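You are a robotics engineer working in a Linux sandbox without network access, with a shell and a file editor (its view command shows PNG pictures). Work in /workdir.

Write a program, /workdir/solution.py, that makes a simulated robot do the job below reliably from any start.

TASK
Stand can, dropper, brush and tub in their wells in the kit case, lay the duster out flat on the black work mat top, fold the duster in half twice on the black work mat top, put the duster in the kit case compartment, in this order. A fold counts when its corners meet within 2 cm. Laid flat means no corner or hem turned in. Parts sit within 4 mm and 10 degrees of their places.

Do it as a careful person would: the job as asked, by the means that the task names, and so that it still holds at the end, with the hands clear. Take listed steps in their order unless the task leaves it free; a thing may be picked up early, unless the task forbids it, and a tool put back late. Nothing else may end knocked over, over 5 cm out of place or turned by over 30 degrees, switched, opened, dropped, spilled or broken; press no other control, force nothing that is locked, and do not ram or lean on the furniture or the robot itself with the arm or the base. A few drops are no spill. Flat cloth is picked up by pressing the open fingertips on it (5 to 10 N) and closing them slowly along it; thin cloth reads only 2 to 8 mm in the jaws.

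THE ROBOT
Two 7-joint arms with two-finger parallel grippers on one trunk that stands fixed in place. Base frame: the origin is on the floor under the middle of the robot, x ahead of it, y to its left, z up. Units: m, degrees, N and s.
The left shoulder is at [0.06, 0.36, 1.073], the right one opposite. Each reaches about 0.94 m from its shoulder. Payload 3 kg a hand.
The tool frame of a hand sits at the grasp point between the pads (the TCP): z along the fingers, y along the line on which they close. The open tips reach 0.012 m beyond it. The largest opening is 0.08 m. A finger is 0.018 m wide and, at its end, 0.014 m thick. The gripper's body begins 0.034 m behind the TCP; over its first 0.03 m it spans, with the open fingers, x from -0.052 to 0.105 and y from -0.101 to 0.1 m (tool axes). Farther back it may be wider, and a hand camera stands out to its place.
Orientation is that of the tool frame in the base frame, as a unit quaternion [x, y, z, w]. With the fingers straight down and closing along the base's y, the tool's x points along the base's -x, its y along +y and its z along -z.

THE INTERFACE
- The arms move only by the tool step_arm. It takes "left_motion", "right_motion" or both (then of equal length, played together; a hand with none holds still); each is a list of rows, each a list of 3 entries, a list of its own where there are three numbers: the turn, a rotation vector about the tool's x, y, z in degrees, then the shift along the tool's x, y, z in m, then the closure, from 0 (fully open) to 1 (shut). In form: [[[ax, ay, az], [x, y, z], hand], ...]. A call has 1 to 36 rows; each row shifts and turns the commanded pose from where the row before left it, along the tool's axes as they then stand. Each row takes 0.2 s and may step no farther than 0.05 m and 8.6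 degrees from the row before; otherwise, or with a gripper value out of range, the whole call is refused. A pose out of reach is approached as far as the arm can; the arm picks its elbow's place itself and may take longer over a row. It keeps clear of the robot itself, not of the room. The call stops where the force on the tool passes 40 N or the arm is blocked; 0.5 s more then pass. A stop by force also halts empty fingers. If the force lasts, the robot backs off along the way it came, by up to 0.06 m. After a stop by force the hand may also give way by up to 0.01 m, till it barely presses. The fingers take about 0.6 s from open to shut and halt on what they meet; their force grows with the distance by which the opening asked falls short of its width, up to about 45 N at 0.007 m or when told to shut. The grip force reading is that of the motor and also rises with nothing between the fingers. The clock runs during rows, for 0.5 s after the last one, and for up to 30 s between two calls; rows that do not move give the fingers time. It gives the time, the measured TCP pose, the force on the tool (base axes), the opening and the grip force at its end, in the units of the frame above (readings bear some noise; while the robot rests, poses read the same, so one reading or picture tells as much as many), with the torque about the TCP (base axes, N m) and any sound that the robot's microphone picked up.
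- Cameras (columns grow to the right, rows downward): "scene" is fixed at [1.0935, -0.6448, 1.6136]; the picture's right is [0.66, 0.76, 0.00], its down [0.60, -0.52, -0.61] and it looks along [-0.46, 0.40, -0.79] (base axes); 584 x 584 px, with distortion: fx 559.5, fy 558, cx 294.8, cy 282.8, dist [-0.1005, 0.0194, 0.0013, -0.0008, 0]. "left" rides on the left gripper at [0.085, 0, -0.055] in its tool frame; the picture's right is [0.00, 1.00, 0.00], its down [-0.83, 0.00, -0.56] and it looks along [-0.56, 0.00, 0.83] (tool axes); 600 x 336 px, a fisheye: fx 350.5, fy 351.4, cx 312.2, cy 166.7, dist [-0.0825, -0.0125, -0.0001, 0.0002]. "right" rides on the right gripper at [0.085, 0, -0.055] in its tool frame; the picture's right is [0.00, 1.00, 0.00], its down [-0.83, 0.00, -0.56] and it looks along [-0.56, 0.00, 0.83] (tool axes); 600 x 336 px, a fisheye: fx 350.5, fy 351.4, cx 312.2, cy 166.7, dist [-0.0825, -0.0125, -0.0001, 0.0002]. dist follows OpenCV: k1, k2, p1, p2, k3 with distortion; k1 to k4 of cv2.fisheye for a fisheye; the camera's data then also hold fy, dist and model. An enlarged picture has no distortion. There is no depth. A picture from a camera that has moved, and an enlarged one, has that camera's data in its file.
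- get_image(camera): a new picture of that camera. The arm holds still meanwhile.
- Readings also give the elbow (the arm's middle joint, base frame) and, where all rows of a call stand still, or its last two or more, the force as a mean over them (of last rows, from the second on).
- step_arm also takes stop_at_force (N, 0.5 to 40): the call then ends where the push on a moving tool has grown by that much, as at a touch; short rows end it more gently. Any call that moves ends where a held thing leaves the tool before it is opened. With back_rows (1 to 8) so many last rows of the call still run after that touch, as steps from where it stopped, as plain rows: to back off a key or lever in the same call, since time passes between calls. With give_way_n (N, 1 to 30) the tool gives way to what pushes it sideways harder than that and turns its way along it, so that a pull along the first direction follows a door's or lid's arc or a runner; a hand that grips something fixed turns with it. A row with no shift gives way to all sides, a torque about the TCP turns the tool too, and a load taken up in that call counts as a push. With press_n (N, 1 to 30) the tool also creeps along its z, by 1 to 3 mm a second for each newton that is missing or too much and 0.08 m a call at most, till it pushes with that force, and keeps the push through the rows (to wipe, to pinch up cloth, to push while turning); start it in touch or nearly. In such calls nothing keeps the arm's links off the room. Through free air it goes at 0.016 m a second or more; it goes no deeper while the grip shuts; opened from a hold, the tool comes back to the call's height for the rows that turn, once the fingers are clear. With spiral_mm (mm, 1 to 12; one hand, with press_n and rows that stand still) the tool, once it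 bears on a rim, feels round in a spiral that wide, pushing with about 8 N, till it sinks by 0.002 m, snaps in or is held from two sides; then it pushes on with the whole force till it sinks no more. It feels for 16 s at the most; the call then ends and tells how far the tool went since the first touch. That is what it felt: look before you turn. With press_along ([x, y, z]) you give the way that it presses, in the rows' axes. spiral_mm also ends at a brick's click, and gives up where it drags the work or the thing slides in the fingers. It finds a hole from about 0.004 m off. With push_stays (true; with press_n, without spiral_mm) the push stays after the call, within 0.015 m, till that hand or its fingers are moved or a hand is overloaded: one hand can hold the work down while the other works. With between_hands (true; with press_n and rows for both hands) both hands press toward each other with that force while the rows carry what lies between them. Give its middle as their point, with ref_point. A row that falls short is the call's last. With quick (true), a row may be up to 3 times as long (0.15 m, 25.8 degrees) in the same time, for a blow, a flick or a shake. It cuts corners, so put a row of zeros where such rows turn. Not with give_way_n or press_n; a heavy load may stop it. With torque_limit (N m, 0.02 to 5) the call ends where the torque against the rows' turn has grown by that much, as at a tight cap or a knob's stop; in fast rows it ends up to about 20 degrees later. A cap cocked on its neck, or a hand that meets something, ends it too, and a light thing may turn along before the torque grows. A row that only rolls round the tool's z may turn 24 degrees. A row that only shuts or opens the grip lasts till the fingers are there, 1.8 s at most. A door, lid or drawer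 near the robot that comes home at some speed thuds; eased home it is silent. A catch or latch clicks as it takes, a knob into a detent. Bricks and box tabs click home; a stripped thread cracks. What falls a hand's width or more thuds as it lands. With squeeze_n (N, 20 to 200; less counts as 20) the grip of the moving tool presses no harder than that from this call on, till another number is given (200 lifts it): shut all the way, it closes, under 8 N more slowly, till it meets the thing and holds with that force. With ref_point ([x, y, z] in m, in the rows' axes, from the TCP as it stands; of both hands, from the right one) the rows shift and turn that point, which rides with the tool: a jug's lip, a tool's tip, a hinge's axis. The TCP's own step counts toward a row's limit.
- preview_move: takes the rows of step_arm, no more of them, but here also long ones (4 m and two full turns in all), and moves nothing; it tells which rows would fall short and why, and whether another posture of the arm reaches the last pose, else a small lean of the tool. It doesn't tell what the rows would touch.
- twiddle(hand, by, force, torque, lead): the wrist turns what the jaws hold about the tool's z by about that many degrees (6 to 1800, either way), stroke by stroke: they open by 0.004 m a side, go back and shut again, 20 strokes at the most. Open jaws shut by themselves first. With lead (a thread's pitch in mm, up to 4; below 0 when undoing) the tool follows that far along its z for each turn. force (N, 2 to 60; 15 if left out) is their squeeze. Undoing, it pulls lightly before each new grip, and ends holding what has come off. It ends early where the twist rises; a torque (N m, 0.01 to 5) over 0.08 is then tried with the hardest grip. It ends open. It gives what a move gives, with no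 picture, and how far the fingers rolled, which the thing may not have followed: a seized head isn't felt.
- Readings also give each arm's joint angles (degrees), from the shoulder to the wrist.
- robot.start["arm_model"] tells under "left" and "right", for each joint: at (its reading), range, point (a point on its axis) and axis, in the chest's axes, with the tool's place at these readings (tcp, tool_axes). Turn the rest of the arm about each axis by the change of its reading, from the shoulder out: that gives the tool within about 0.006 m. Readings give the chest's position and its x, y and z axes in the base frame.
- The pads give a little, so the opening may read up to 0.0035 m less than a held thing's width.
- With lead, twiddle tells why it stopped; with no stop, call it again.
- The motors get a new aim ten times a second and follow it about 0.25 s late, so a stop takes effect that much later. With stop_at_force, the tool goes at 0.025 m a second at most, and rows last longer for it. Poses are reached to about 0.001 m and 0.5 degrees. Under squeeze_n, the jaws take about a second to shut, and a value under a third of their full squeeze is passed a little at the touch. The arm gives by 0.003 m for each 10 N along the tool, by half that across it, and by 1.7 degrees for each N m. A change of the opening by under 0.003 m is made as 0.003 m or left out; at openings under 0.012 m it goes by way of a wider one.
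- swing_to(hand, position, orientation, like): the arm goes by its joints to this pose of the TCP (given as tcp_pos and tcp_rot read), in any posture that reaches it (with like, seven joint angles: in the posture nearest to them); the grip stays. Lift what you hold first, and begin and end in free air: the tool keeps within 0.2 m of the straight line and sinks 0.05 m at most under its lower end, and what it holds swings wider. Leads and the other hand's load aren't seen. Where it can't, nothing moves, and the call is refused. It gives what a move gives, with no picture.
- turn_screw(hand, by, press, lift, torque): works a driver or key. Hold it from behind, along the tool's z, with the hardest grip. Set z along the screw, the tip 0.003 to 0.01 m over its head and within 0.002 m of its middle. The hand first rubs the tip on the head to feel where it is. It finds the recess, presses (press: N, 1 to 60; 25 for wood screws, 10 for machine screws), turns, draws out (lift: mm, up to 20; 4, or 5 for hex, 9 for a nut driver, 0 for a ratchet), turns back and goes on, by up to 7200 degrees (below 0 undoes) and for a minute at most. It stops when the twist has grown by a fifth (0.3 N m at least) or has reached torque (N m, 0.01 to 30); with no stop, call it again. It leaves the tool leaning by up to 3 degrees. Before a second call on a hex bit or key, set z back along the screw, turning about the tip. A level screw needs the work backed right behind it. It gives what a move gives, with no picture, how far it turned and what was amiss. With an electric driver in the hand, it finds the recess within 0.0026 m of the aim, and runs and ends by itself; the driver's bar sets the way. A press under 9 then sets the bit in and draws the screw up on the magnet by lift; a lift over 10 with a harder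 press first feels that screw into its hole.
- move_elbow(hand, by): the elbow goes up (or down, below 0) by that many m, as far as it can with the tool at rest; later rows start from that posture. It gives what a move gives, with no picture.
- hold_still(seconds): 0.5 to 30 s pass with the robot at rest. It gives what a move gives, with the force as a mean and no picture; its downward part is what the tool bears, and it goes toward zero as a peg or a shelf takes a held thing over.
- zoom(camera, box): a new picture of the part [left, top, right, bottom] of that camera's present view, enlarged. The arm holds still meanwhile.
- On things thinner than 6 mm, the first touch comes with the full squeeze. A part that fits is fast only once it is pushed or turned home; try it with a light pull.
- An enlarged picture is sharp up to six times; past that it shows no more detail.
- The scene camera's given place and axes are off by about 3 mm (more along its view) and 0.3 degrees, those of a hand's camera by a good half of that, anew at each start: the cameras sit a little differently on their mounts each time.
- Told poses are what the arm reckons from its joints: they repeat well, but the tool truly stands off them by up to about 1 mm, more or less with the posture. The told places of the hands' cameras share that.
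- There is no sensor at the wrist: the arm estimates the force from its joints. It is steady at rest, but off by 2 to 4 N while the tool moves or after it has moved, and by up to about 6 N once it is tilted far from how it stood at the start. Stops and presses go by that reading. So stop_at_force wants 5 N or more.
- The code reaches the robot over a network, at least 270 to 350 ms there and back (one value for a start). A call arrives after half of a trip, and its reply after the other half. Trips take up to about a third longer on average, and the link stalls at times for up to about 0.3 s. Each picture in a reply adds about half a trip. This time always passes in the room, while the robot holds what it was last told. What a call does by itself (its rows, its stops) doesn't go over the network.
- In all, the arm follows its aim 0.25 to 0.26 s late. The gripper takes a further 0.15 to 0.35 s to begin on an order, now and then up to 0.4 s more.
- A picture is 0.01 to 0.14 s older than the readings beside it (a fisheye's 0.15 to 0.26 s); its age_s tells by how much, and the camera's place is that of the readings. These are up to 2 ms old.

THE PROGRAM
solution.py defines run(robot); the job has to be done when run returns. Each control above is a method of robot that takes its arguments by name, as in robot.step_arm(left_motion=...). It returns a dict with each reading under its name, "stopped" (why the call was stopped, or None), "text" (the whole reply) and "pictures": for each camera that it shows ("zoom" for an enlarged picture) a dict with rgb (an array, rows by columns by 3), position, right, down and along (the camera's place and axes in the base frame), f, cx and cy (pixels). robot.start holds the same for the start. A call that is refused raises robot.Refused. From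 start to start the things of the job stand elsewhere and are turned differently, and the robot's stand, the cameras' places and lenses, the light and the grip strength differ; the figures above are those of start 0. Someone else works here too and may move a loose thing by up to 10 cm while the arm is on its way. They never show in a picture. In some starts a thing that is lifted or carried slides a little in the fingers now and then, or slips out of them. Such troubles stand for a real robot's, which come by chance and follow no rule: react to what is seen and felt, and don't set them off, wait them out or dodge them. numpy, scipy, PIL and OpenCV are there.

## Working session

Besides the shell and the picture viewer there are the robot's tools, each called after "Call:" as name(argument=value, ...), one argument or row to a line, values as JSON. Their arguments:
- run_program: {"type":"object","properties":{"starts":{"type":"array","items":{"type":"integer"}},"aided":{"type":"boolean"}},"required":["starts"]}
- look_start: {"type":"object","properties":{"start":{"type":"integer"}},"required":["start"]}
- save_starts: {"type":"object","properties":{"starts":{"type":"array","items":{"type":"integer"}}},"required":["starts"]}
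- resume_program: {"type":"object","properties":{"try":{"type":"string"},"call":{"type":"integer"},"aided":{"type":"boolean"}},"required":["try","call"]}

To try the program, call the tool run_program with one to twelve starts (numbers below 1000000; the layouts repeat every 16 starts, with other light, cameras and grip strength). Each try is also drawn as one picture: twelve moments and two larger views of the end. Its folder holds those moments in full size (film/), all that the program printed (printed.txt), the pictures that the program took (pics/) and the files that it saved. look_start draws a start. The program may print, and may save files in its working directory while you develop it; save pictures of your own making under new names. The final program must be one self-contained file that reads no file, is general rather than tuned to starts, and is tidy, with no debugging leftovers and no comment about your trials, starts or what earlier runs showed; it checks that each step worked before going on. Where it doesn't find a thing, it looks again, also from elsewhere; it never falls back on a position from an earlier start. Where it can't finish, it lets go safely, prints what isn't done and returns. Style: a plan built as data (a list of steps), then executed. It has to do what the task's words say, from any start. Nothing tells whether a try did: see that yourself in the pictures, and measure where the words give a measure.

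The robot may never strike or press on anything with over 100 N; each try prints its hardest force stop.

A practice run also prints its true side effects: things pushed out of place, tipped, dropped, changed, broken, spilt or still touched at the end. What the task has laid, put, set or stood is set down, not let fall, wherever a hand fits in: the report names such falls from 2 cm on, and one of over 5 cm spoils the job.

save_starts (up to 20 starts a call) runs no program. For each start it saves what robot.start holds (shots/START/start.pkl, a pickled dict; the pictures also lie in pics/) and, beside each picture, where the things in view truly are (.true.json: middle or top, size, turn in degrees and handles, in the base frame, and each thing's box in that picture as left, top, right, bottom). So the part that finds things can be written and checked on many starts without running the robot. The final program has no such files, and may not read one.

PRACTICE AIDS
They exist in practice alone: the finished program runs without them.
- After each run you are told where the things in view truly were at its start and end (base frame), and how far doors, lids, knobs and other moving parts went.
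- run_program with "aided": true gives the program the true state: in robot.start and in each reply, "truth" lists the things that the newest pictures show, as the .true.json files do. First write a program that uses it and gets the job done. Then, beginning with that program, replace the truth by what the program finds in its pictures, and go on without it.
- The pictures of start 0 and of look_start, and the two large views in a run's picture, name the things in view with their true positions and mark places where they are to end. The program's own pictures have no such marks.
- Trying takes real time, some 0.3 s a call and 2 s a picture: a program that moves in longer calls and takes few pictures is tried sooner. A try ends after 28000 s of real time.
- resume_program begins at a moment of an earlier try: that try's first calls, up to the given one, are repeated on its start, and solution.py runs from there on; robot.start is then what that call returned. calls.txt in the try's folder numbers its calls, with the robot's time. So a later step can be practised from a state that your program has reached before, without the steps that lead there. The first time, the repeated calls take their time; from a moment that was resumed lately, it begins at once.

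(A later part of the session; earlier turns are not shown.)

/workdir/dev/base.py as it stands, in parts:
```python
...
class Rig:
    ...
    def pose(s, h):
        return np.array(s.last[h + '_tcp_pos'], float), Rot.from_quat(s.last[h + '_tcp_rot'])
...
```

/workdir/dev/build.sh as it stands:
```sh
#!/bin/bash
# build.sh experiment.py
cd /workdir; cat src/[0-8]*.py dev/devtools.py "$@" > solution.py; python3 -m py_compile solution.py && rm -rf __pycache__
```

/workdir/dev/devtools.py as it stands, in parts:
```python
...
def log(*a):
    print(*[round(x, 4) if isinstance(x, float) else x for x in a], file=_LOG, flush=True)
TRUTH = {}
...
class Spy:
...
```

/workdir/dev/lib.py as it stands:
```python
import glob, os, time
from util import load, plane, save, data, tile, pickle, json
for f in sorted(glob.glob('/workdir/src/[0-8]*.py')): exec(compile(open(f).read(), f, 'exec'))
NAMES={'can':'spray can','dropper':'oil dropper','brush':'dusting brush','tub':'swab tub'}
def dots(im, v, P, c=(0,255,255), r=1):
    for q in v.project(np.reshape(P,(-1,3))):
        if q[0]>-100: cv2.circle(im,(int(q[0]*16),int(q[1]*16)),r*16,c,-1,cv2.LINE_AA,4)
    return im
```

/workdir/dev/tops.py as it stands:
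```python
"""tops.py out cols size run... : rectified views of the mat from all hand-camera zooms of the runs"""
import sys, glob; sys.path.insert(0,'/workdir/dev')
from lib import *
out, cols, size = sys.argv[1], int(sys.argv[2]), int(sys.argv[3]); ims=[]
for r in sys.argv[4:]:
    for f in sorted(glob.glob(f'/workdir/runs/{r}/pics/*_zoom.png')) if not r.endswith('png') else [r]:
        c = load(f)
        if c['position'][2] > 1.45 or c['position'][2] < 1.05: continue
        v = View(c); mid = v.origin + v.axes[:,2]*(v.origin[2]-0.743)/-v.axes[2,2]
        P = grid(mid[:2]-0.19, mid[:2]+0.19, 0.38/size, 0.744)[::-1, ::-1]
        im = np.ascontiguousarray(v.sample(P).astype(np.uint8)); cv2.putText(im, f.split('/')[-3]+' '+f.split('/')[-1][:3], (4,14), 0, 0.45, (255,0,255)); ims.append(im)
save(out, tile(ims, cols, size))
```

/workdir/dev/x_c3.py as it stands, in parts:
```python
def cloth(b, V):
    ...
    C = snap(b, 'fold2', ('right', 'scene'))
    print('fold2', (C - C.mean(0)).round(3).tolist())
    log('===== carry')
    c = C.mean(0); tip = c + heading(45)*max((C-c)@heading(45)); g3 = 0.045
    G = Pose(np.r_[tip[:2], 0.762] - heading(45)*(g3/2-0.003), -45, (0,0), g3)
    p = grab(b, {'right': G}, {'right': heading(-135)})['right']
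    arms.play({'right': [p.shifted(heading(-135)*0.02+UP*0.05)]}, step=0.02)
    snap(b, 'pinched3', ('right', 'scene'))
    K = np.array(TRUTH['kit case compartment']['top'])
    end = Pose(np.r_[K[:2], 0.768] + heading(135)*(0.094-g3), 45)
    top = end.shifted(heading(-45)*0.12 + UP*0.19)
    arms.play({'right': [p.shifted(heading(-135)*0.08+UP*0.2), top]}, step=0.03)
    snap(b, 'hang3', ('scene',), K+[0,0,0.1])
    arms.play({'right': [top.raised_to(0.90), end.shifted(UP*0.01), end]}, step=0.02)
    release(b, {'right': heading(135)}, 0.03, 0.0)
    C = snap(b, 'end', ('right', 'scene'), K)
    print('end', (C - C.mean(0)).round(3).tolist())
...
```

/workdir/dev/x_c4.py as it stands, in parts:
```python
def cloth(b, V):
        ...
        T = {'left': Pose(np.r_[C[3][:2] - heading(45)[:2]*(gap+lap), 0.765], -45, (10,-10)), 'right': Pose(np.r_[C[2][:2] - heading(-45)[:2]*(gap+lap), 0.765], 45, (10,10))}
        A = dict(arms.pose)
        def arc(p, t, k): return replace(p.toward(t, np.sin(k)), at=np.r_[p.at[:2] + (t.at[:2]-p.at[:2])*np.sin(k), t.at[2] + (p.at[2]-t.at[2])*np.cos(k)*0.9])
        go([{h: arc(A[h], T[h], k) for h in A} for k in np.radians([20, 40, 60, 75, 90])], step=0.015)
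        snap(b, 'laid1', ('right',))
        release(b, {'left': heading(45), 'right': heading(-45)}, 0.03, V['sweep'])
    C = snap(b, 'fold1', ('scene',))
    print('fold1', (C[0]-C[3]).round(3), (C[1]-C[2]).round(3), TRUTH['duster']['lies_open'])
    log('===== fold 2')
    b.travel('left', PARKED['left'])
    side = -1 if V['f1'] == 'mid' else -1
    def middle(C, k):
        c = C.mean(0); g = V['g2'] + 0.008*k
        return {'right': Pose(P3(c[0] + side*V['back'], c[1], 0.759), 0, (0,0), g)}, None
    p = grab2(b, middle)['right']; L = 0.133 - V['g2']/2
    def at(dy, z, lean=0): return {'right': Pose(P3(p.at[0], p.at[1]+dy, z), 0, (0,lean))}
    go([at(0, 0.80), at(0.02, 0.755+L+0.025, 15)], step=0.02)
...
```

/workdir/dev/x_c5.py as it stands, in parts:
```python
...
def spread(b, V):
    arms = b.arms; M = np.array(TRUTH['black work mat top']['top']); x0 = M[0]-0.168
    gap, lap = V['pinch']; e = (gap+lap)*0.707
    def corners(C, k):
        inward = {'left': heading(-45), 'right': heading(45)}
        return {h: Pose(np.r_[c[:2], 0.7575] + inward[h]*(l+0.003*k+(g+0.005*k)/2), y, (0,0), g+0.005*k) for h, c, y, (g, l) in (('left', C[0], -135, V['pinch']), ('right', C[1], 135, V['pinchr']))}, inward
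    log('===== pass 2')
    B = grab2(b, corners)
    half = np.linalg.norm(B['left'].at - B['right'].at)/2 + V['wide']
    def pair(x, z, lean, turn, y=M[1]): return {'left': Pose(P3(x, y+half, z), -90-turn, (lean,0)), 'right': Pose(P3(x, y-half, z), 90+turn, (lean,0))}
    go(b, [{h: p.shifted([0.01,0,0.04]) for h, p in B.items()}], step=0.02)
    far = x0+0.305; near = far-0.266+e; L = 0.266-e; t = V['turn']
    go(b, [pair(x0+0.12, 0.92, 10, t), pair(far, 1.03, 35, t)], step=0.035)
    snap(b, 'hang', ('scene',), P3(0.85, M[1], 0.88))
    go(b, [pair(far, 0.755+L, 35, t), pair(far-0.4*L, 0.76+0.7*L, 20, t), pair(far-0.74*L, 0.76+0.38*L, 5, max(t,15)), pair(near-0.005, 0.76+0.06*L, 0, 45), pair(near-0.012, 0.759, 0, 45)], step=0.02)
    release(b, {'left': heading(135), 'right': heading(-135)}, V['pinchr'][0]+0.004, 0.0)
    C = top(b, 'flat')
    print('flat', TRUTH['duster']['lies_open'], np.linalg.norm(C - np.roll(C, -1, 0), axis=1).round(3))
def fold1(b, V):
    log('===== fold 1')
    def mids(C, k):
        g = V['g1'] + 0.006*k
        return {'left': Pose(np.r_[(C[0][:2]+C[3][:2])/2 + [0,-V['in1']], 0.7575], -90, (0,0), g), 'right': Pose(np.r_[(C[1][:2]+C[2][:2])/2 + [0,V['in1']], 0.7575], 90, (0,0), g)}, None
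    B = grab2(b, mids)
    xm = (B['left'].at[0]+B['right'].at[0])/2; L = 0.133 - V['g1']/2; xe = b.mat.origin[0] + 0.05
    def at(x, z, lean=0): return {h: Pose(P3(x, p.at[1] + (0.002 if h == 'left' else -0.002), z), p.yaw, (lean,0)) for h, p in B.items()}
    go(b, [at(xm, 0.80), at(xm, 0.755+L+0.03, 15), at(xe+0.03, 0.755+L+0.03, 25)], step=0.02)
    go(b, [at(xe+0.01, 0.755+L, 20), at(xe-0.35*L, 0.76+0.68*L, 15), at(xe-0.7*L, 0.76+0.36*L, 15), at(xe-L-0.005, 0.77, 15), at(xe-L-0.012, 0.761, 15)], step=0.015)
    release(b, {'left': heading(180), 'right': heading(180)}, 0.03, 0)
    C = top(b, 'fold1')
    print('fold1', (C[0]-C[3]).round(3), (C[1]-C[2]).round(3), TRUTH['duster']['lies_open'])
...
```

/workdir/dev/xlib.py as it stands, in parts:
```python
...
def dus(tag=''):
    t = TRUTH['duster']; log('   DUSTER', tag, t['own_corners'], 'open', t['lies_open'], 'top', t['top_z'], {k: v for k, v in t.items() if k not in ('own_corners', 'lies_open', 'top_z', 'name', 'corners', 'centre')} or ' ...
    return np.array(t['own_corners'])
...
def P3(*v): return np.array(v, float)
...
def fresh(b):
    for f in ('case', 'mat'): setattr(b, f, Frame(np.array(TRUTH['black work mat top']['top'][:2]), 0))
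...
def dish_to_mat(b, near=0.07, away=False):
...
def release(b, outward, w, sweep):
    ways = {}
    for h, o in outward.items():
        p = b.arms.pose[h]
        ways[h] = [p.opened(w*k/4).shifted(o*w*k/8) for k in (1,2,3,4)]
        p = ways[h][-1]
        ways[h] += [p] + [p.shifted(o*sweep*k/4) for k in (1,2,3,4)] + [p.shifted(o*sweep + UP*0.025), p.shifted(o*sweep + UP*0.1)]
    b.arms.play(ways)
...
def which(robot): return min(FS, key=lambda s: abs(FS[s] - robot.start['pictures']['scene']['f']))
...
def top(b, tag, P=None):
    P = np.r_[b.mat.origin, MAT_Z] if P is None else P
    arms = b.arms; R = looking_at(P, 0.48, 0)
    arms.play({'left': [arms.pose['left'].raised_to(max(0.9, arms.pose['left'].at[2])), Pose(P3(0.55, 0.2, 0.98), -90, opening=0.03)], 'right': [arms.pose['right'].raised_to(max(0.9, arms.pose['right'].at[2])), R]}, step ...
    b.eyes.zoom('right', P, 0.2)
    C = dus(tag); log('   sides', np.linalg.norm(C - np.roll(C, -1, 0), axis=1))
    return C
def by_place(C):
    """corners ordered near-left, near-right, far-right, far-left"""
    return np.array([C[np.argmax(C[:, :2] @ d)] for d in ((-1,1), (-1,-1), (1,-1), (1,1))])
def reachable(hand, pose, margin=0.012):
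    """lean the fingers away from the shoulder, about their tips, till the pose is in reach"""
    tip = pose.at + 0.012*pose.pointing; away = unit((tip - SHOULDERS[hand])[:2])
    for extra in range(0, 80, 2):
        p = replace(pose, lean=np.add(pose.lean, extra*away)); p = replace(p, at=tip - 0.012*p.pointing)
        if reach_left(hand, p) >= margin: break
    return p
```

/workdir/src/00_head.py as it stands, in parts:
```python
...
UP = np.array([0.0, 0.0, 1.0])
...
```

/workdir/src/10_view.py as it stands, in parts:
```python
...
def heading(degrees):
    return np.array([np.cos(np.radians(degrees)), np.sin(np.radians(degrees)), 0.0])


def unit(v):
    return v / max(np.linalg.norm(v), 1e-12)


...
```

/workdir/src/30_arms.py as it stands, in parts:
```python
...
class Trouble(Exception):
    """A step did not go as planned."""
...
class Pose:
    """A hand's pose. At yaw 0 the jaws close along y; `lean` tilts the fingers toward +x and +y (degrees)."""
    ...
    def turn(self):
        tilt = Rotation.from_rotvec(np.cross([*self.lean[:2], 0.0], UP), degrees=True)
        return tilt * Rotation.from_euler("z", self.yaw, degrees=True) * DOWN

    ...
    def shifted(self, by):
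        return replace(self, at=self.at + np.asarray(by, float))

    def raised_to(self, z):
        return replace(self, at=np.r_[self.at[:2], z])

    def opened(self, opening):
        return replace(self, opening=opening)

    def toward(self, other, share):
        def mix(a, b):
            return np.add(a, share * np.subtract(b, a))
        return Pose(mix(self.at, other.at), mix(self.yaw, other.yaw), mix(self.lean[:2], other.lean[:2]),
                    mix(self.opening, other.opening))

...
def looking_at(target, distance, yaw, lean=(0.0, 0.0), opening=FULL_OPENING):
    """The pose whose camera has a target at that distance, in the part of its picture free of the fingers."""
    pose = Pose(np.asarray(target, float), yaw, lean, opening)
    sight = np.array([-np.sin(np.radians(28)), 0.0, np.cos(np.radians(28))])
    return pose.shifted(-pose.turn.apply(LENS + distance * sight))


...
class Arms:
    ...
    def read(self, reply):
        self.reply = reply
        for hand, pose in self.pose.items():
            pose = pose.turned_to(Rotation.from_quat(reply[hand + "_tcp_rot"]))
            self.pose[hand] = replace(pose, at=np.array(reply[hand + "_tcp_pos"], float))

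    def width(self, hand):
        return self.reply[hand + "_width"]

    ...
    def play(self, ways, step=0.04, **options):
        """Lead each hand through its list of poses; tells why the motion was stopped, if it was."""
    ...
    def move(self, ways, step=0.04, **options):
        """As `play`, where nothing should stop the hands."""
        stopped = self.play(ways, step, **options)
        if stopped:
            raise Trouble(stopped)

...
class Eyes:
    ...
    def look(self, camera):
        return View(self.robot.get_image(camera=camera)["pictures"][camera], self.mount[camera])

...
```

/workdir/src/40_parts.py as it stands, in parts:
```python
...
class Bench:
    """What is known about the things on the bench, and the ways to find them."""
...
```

View /tmp/m.png

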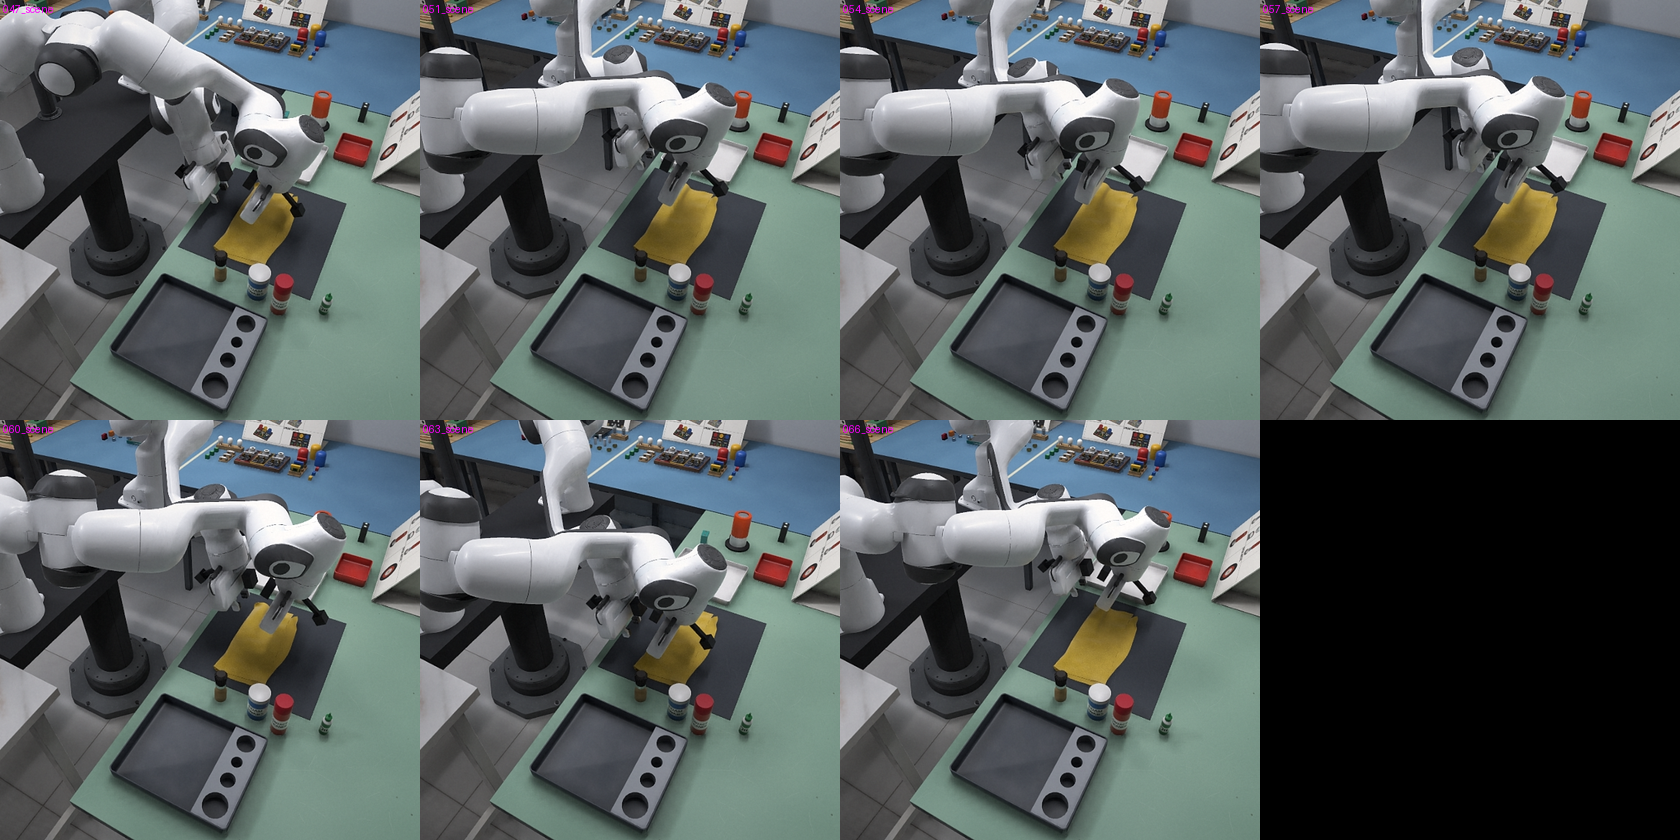

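```bash
cd /workdir; cat > dev/x_c6.py <<'E'
def go(b, pairs, **kw): return b.arms.move({h: [reachable(h, p[h]) for p in pairs] for h in pairs[0]}, **kw)
def touch_z(lean): a = np.radians(lean); return 0.7455 + 0.012*np.cos(a) + 0.009*np.sin(a)
def pinch_at(b, G, inward=None, force=7, app=None):
    arms = b.arms
    ways = {h: [g.raised_to(max(0.82, min(0.93, arms.pose[h].at[2]))), g.raised_to(0.80), g.raised_to(g.at[2] + 0.012), g] for h, g in G.items()}
    if app is not None: ways = {h: [w[0].shifted(app[h]), w[0].raised_to(0.82).shifted(app[h]*0.3)] + w[1:] for h, w in ways.items()}
    arms.move(ways)
    ways = {}; n = max(int((g.opening - 0.008) / 0.0045) for g in G.values())
    for h, g in G.items():
        p = arms.pose[h]; m = int((p.opening - 0.008) / 0.0045)
        ws = [p.opening]*(4 + n - m) + list(np.linspace(p.opening, 0.008, m + 1)[1:]) + [0, 0]
        ways[h] = [p.opened(w).shifted(np.zeros(3) if inward is None else inward[h] * (p.opening - w) / 2) for w in ws]
    arms.play(ways, press_n=force, press_along=p.turn.inv().apply(-UP).round(3).tolist())
    W = {h: arms.width(h) for h in G}
    if min(W.values()) < 0.0008: raise Trouble(f'empty {W}')
    return {h: arms.pose[h] for h in G}
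def drape(b, B, L, end, turn, toward, lean, zend, lift=0.03, via=(), step=0.018):
    mid = np.mean([p.at for p in B.values()], 0); R = Rotation.from_euler('z', turn, degrees=True)
    def at(xy, z, trail, share=1.0):
        R = Rotation.from_euler('z', turn*share, degrees=True)
        return {h: Pose(np.r_[xy[:2], z] + R.apply((p.at - mid)*[1,1,0]), p.yaw + turn*share, R.apply(np.r_[p.lean[:2], 0])[:2] - trail*toward[:2]) for h, p in B.items()}
    z0 = mid[2]
    go(b, [at(mid, z0 + 0.04, 0, 0), at(mid, z0 + L + lift, 0, 0)] + [at(mid, z, 0, 0) for z in via] + [at(end - toward*(L + 0.03), z, lean) for z in via or [z0 + L + lift]], step=0.025)
    dus('hang')
    go(b, [at(end - toward*(s*L + k), zend + h*L, lean) for s, k, h in ((1.0, 0.02, 1.0), (0.62, 0.012, 0.7), (0.27, 0.012, 0.37), (0.0, 0.008, 0.08), (0, 0, 0))], step=step)
def spread(b, V):
    arms = b.arms; M = np.r_[b.mat.origin, 0]; x0 = M[0]-0.168
    gap, lap = V['pinch']; e = (gap+lap)*0.707
    log('===== pass 2')
    C = by_place(dus()); inward = {'left': heading(-45), 'right': heading(45)}
    B = pinch_at(b, {h: Pose(np.r_[c[:2], 0.7575] + inward[h]*(lap+gap/2), y, (0,0), gap) for h, c, y in (('left', C[0], -135), ('right', C[1], 135))}, inward)
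    d = B['left'].at - B['right'].at
    drape(b, B, 0.262-e, P3(x0+0.025+e, M[1]+0.01, 0), 90-np.degrees(np.arctan2(d[1], d[0])), heading(180), 0, 0.759, step=0.022)
    release(b, {'left': heading(135), 'right': heading(-135)}, gap+0.004, 0.0)
    C = by_place(top(b, 'flat'))
    print('flat', TRUTH['duster']['lies_open'], np.linalg.norm(C - np.roll(C, -1, 0), axis=1).round(3))
def fold1(b, V):
    log('===== fold 1'); own = dus(); C = by_place(own); order = [int(np.argmin(np.linalg.norm(own-c, axis=1))) for c in C]
    mL, mR = (C[0]+C[3])/2, (C[1]+C[2])/2; u = unit((mL-mR)*[1,1,0]); a = np.degrees(np.arctan2(u[1], u[0])); g = V['g1']
    B = pinch_at(b, {'left': Pose(np.r_[(mL-u*V['in1'])[:2], 0.7575], a-180, (0,0), g), 'right': Pose(np.r_[(mR+u*V['in1'])[:2], 0.7575], a-180, (0,0), g)})
    b.eyes.look('left'); C = dus('pinched')[order]; n = heading(a-90)
    print('asym', [round((C[i]+C[j]-2*B[h].at)@n, 3) for h, i, j in (('left',0,3),('right',1,2))], [b.arms.width(h) for h in B])
    c = np.r_[b.mat.origin, 0] + [-0.02, 0.01, 0]; d = heading(150); L = 0.13-g/2
    drape(b, B, L, c + d*(L-0.065), 60-a, d, V['lean'], 0.761)
    release(b, {h: d for h in B}, V['open'], 0)
    C = top(b, 'fold1')[order]; F = np.array([-d, heading(60), UP]).T
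    print('fold1', ((C[3]-C[0])@F).round(3), ((C[2]-C[1])@F).round(3), TRUTH['duster']['lies_open'])
    return order
def fold2(b, V, order):
    log('===== fold 2'); C = dus()[order]
    eL, eR = (C[0]+C[3])/2, (C[1]+C[2])/2; v = unit((eL-eR)*[1,1,0]); a = np.degrees(np.arctan2(v[1], v[0])); u = heading(a+90); g = V['g2']
    c = (eL+eR)/2 + u*0.062; z = touch_z(V['l2']) + 0.001
    G = {'left': Pose(np.r_[(c+u*V['half'])[:2], z], a-90, -u[:2]*V['l2'], g), 'right': Pose(np.r_[(c-u*V['half'])[:2], z], a+90, u[:2]*V['l2'], g)}
    B = pinch_at(b, G, app={'left': heading(110)*0.1, 'right': heading(-70)*0.05})
    C = dus('pinched')[order]; print('widths', [b.arms.width(h) for h in B])
    L = 0.133-g/2; d = -v
    drape(b, B, L, c + d*(L-0.065), 0, d, V['lean2'], 0.764)
    b.eyes.look('left')
    release(b, {h: d for h in B}, V['open'], 0)
    b.arms.play({'left': [b.arms.pose['left'].shifted(heading(120)*0.1)]})
    C = top(b, 'fold2')[order]; F = np.array([-d, u, UP]).T
    print('fold2', ((C-C.mean(0))@F*1000).round().tolist(), 'max', max(np.linalg.norm(p-q) for p in C for q in C).round(3), TRUTH['duster']['lies_open'])
    return C.mean(0) + u*0.128 + d*0.128, a+135
def stow(b, V, tip, a):
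    log('===== stow'); g = V['g3']; out = heading(a); z = 0.763
    B = pinch_at(b, {'right': Pose(np.r_[(tip-out*(V['lap3']+g/2))[:2], z], a-90, (0,0), g)}, {'right': -out})
    b.eyes.look('right'); print('width', b.arms.width('right'))
    K = np.array(TRUTH['kit case compartment']['top']); L = 0.185-g-V['lap3']; d = heading(225)
    drape(b, B, L, K + d*(L-0.09), 225-a, d, 0, 0.766, via=[1.04])
    release(b, {'right': d}, g*0.8, 0)
    C = top(b, 'end', K)
    print('end', ((C-C.mean(0))*1000).round().tolist(), 'max', max(np.linalg.norm(p-q) for p in C for q in C).round(3), TRUTH['duster']['lies_open'])
D = dict(pinch=(0.04,0.010), g1=0.05, in1=0.02, lean=12, open=0.03, g2=0.05, l2=20, half=0.045, lean2=10, g3=0.045, lap3=0.012)
VAR = {4: {}, 8: dict(g1=0.04, g2=0.04), 20: dict(g1=0.06, g2=0.06, g3=0.055), 24: dict(in1=0.035, lean=0, lean2=0, lap3=0.02)}
def run(robot):
    b = Bench(Spy(robot)); V = {**D, **VAR[which(robot)]}
    try:
        fresh(b); dish_to_mat(b, away=True); spread(b, V); order = fold1(b, V); stow(b, V, *fold2(b, V, order))
    except Exception as e:
        log(traceback.format_exc()); print('FAIL', repr(e))
E
python3 - <<'E'
s = open('/workdir/dev/xlib.py').read()
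s = s.replace("R = looking_at(P, 0.48, 0)", "R = looking_at(P - [0.04,0,0], 0.5, 0)")
open('/workdir/dev/xlib.py','w').write(s)
E
bash dev/build.sh dev/xlib.py dev/x_c6.py; python3 dev/mock.py 4
```

```text
flat 0.54 [0.184 0.21  0.18  0.192]
asym [np.float64(0.0), np.float64(-0.0)] [0.003, 0.003]
fold1 [ 0.171  0.088 -0.001] [0.185 0.099 0.   ] 0.54
widths [0.003, 0.003]
fold2 [[85.0, 96.0, 1.0], [-98.0, 105.0, -0.0], [-84.0, -105.0, -0.0], [97.0, -96.0, -0.0]] max 0.28 0.54
width 0.003
end [[-87.0, 95.0, 1.0], [-115.0, -87.0, -0.0], [96.0, -94.0, -0.0], [106.0, 86.0, -0.0]] max 0.28 0.54
```

Call:
run_program(
  starts=[4,8,20,24],
  aided=true,
)

```text
start 4: the program ran to its end; ended at 145 s after 43 calls; force stops 0; side effects: none; picture: runs/019_start4/film.png
truly, at the start (base frame, m): spray can middle [0.896, -0.428, 0.794], turned 105.0 degrees; oil dropper middle [0.709, -0.367, 0.777], turned 77.0 degrees; dusting brush middle [0.78, -0.343, 0.785], turned 126.0 degrees; swab tub middle [0.847, -0.353, 0.779], turned 93.0 degrees; duster middle [0.672, 0.145, 0.756], its own corners [[0.592, 0.24, 0.746], [0.564, 0.058, 0.745], [0.774, 0.051, 0.745], [0.784, 0.231, 0.745]], 54% lying open; black work mat top top [0.73, -0.145, 0.742], turned -90.0 degrees; kit case compartment top [0.675, -0.517, 0.744], turned -90.0 degrees; kit case middle [0.71, -0.517, 0.757], turned -90.0 degrees; rag dish middle [0.674, 0.145, 0.751], turned -92.0 degrees; new battery middle [0.62, 0.288, 0.771], turned -82.0 degrees; thick lens middle [0.718, 0.36, 0.85], turned -90.0 degrees; reflector cup middle [0.718, 0.36, 0.833], turned -90.0 degrees; lantern head middle [0.718, 0.36, 0.825], turned -90.0 degrees; light puck middle [0.718, 0.36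, 0.826], turned -90.0 degrees
truly, at the end (base frame, m): spray can middle [0.896, -0.428, 0.794], turned 105.0 degrees; oil dropper middle [0.709, -0.367, 0.777], turned 77.0 degrees; dusting brush middle [0.78, -0.343, 0.785], turned 126.0 degrees; swab tub middle [0.847, -0.353, 0.779], turned 93.0 degrees; duster middle [0.72, -0.516, 0.761], its own corners [[0.771, -0.474, 0.784], [0.805, -0.486, 0.779], [0.759, -0.496, 0.762], [0.744, -0.456, 0.786]], 26% lying open; black work mat top top [0.73, -0.145, 0.742], turned -90.0 degrees; kit case compartment top [0.675, -0.517, 0.744], turned -90.0 degrees; new battery middle [0.62, 0.288, 0.771], turned -82.0 degrees; thick lens middle [0.718, 0.36, 0.85], turned -90.0 degrees; rag dish middle [0.674, 0.145, 0.751], turned -92.0 degrees; reflector cup middle [0.718, 0.36, 0.833], turned -90.0 degrees; lantern head middle [0.718, 0.36, 0.825], turned -90.0 degrees; light puck middle [0.718, 0.36, 0.826], turned -90.0 degrees; lantern body middle [0.718, 0.36, 0.769], turned -90.0 degrees; scrap tray middle [0.862, 0.26, 0.755], turned -90.0 degrees
flat 0.99 [0.243 0.265 0.267 0.253]
asym [np.float64(-0.011), np.float64(0.003)] [0.0086, 0.0024]
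fold1 [0.004 0.016 0.   ] [0.007 0.004 0.001] 0.52
widths [0.0082, 0.0106]
fold2 [[20.0, 25.0, 1.0], [-11.0, 41.0, -0.0], [-14.0, -34.0, -0.0], [6.0, -32.0, -0.0]] max 0.075 0.3
width 0.0017
end [[1.0, 4.0, 6.0], [35.0, -8.0, 1.0], [-11.0, -18.0, -16.0], [-26.0, 22.0, 8.0]] max 0.068 0.26

start 8: the program ran to its end; ended at 143 s after 43 calls; force stops 0; side effects: none; picture: runs/019_start8/film.png
truly, at the start (base frame, m): spray can middle [0.843, -0.365, 0.794], turned -91.0 degrees; oil dropper middle [0.934, -0.328, 0.777], turned 92.0 degrees; dusting brush middle [0.694, -0.348, 0.785], turned 26.0 degrees; swab tub middle [0.785, -0.347, 0.779], turned -89.0 degrees; duster middle [0.676, 0.14, 0.756], its own corners [[0.595, 0.234, 0.746], [0.568, 0.053, 0.745], [0.778, 0.045, 0.745], [0.787, 0.226, 0.745]], 54% lying open; black work mat top top [0.73, -0.145, 0.742], turned -90.0 degrees; kit case compartment top [0.675, -0.517, 0.744], turned -90.0 degrees; rag dish middle [0.678, 0.139, 0.751], turned -92.0 degrees; new battery middle [0.62, 0.288, 0.771], turned -82.0 degrees; thick lens middle [0.718, 0.36, 0.85], turned -90.0 degrees; lantern head middle [0.718, 0.36, 0.825], turned -90.0 degrees; lantern body middle [0.718, 0.36, 0.769], turned -90.0 degrees
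truly, at the end (base frame, m): spray can middle [0.843, -0.365, 0.794], turned -91.0 degrees; oil dropper middle [0.934, -0.328, 0.777], turned 92.0 degrees; dusting brush middle [0.694, -0.348, 0.785], turned 26.0 degrees; swab tub middle [0.785, -0.347, 0.779], turned -89.0 degrees; duster middle [0.683, -0.509, 0.755], its own corners [[0.744, -0.43, 0.745], [0.734, -0.568, 0.745], [0.739, -0.479, 0.745], [0.73, -0.435, 0.745]], 28% lying open; black work mat top top [0.73, -0.145, 0.742], turned -90.0 degrees; kit case compartment top [0.675, -0.517, 0.744], turned -90.0 degrees; new battery middle [0.62, 0.288, 0.771], turned -82.0 degrees; thick lens middle [0.718, 0.36, 0.85], turned -90.0 degrees; rag dish middle [0.678, 0.139, 0.751], turned -92.0 degrees; lantern head middle [0.718, 0.36, 0.825], turned -90.0 degrees; lantern body middle [0.718, 0.36, 0.769], turned -90.0 degrees; scrap tray middle [0.862, 0.26, 0.755], turned -90.0 degrees
flat 0.98 [0.242 0.264 0.266 0.254]
asym [np.float64(0.005), np.float64(-0.003)] [0.0022, 0.0022]
fold1 [0.012 0.008 0.   ] [0.004 0.    0.005] 0.52
widths [0.002, 0.004]
fold2 [[12.0, 1.0, 0.0], [-10.0, 9.0, 0.0], [-11.0, 4.0, 0.0], [10.0, -13.0, 0.0]] max 0.03 0.27
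width 0.009
end [[7.0, 48.0, 0.0], [-3.0, -90.0, 0.0], [2.0, -1.0, 0.0], [-7.0, 43.0, 0.0]] max 0.138 0.28

start 20: the program ran to its end; ended at 151 s after 43 calls; force stops 0; side effects: none; picture: runs/019_start20/film.png
truly, at the start (base frame, m): spray can middle [0.896, -0.428, 0.794], turned 105.0 degrees; oil dropper middle [0.709, -0.367, 0.777], turned 77.0 degrees; dusting brush middle [0.78, -0.343, 0.785], turned 126.0 degrees; swab tub middle [0.847, -0.353, 0.779], turned 93.0 degrees; duster middle [0.672, 0.145, 0.756], its own corners [[0.592, 0.24, 0.746], [0.564, 0.058, 0.745], [0.774, 0.051, 0.745], [0.784, 0.231, 0.745]], 54% lying open; black work mat top top [0.73, -0.145, 0.742], turned -90.0 degrees; kit case compartment top [0.675, -0.517, 0.744], turned -90.0 degrees; rag dish middle [0.674, 0.145, 0.751], turned -92.0 degrees; new battery middle [0.62, 0.288, 0.771], turned -82.0 degrees; sponge middle [0.2, -0.67, 0.776]
truly, at the end (base frame, m): spray can middle [0.896, -0.428, 0.794], turned 105.0 degrees; oil dropper middle [0.709, -0.367, 0.777], turned 77.0 degrees; dusting brush middle [0.78, -0.343, 0.785], turned 126.0 degrees; swab tub middle [0.847, -0.353, 0.779], turned 93.0 degrees; duster middle [0.694, -0.532, 0.753], its own corners [[0.724, -0.427, 0.75], [0.744, -0.523, 0.746], [0.763, -0.505, 0.766], [0.718, -0.424, 0.747]], 31% lying open; black work mat top top [0.73, -0.145, 0.742], turned -90.0 degrees; kit case compartment top [0.675, -0.517, 0.744], turned -90.0 degrees; new battery middle [0.62, 0.288, 0.771], turned -82.0 degrees; thick lens middle [0.718, 0.36, 0.85], turned -90.0 degrees; rag dish middle [0.674, 0.145, 0.751], turned -93.0 degrees; lantern head middle [0.718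, 0.36, 0.825], turned -90.0 degrees; lantern body middle [0.718, 0.36, 0.769], turned -90.0 degrees; scrap tray middle [0.862, 0.26, 0.755], turned -90.0 degrees
flat 0.98 [0.22  0.244 0.266 0.249]
asym [np.float64(0.003), np.float64(-0.023)] [0.0025, 0.0025]
fold1 [ 0.002 -0.003  0.004] [-0.026 -0.011 -0.012] 0.52
widths [0.0036, 0.0038]
fold2 [[13.0, 3.0, -1.0], [-7.0, -12.0, -1.0], [-12.0, 22.0, -1.0], [5.0, -14.0, 2.0]] max 0.04 0.26
width 0.0023
end [[-13.0, 43.0, -2.0], [7.0, -53.0, -6.0], [26.0, -35.0, 14.0], [-19.0, 46.0, -5.0]] max 0.102 0.31

start 24: the program ran to its end; ended at 85 s after 23 calls; force stops 0; side effects: ck duster is still touched; picture: runs/019_start24/film.png
truly, at the start (base frame, m): spray can middle [0.843, -0.365, 0.794], turned -91.0 degrees; oil dropper middle [0.934, -0.328, 0.777], turned 92.0 degrees; dusting brush middle [0.694, -0.348, 0.785], turned 26.0 degrees; swab tub middle [0.785, -0.347, 0.779], turned -89.0 degrees; duster middle [0.676, 0.14, 0.756], its own corners [[0.595, 0.234, 0.746], [0.568, 0.053, 0.745], [0.778, 0.045, 0.745], [0.787, 0.226, 0.745]], 54% lying open; black work mat top top [0.73, -0.145, 0.742], turned -90.0 degrees; kit case compartment top [0.675, -0.517, 0.744], turned -90.0 degrees; rag dish middle [0.678, 0.139, 0.751], turned -92.0 degrees; thick lens middle [0.718, 0.36, 0.85], turned -90.0 degrees; reflector cup middle [0.718, 0.36, 0.833], turned -90.0 degrees; new battery middle [0.62, 0.288, 0.771], turned -82.0 degrees; lantern head middle [0.718, 0.36, 0.825], turned -90.0 degrees; kit case middle [0.71, -0.517, 0.757], turned -90.0 degrees; lantern body middle [0.718, 0.36, 0.769], turned -90.0 degrees; scrap tray middle [0.862, 0.26, 0.755], turned -90.0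 degrees
truly, at the end (base frame, m): spray can middle [0.843, -0.365, 0.794], turned -91.0 degrees; oil dropper middle [0.934, -0.328, 0.777], turned 92.0 degrees; dusting brush middle [0.694, -0.348, 0.785], turned 26.0 degrees; swab tub middle [0.785, -0.347, 0.779], turned -89.0 degrees; duster middle [0.726, -0.153, 0.749], its own corners [[0.834, -0.055, 0.745], [0.712, -0.293, 0.753], [0.715, -0.296, 0.745], [0.845, -0.067, 0.743]], 48% lying open; black work mat top top [0.73, -0.145, 0.742], turned -90.0 degrees; kit case compartment top [0.675, -0.517, 0.744], turned -90.0 degrees; rag dish middle [0.678, 0.139, 0.751], turned -92.0 degrees; kit case middle [0.71, -0.517, 0.757], turned -90.0 degrees; scrap tray middle [0.862, 0.26, 0.755], turned -90.0 degrees; new battery middle [0.62, 0.288, 0.771], turned -82.0 degrees; lantern body middle [0.718, 0.36, 0.769], turned -90.0 degrees; lantern head middle [0.718, 0.36, 0.825], turned -90.0 degrees; reflector cup middle [0.718, 0.36, 0.833], turned -90.0 degrees; thick lens middle [0.718, 0.36, 0.85], turned -90.0 degrees
flat 0.98 [0.228 0.241 0.266 0.253]
asym [np.float64(-0.004), np.float64(-0.014)] [0.0089, 0.0061]
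FAIL Trouble('the left arm fell short')
```

```bash
cd /workdir; python3 dev/tops.py /tmp/m.png 5 330 019_start4 019_start8 019_start20 019_start24
```

```text
(no output)
```

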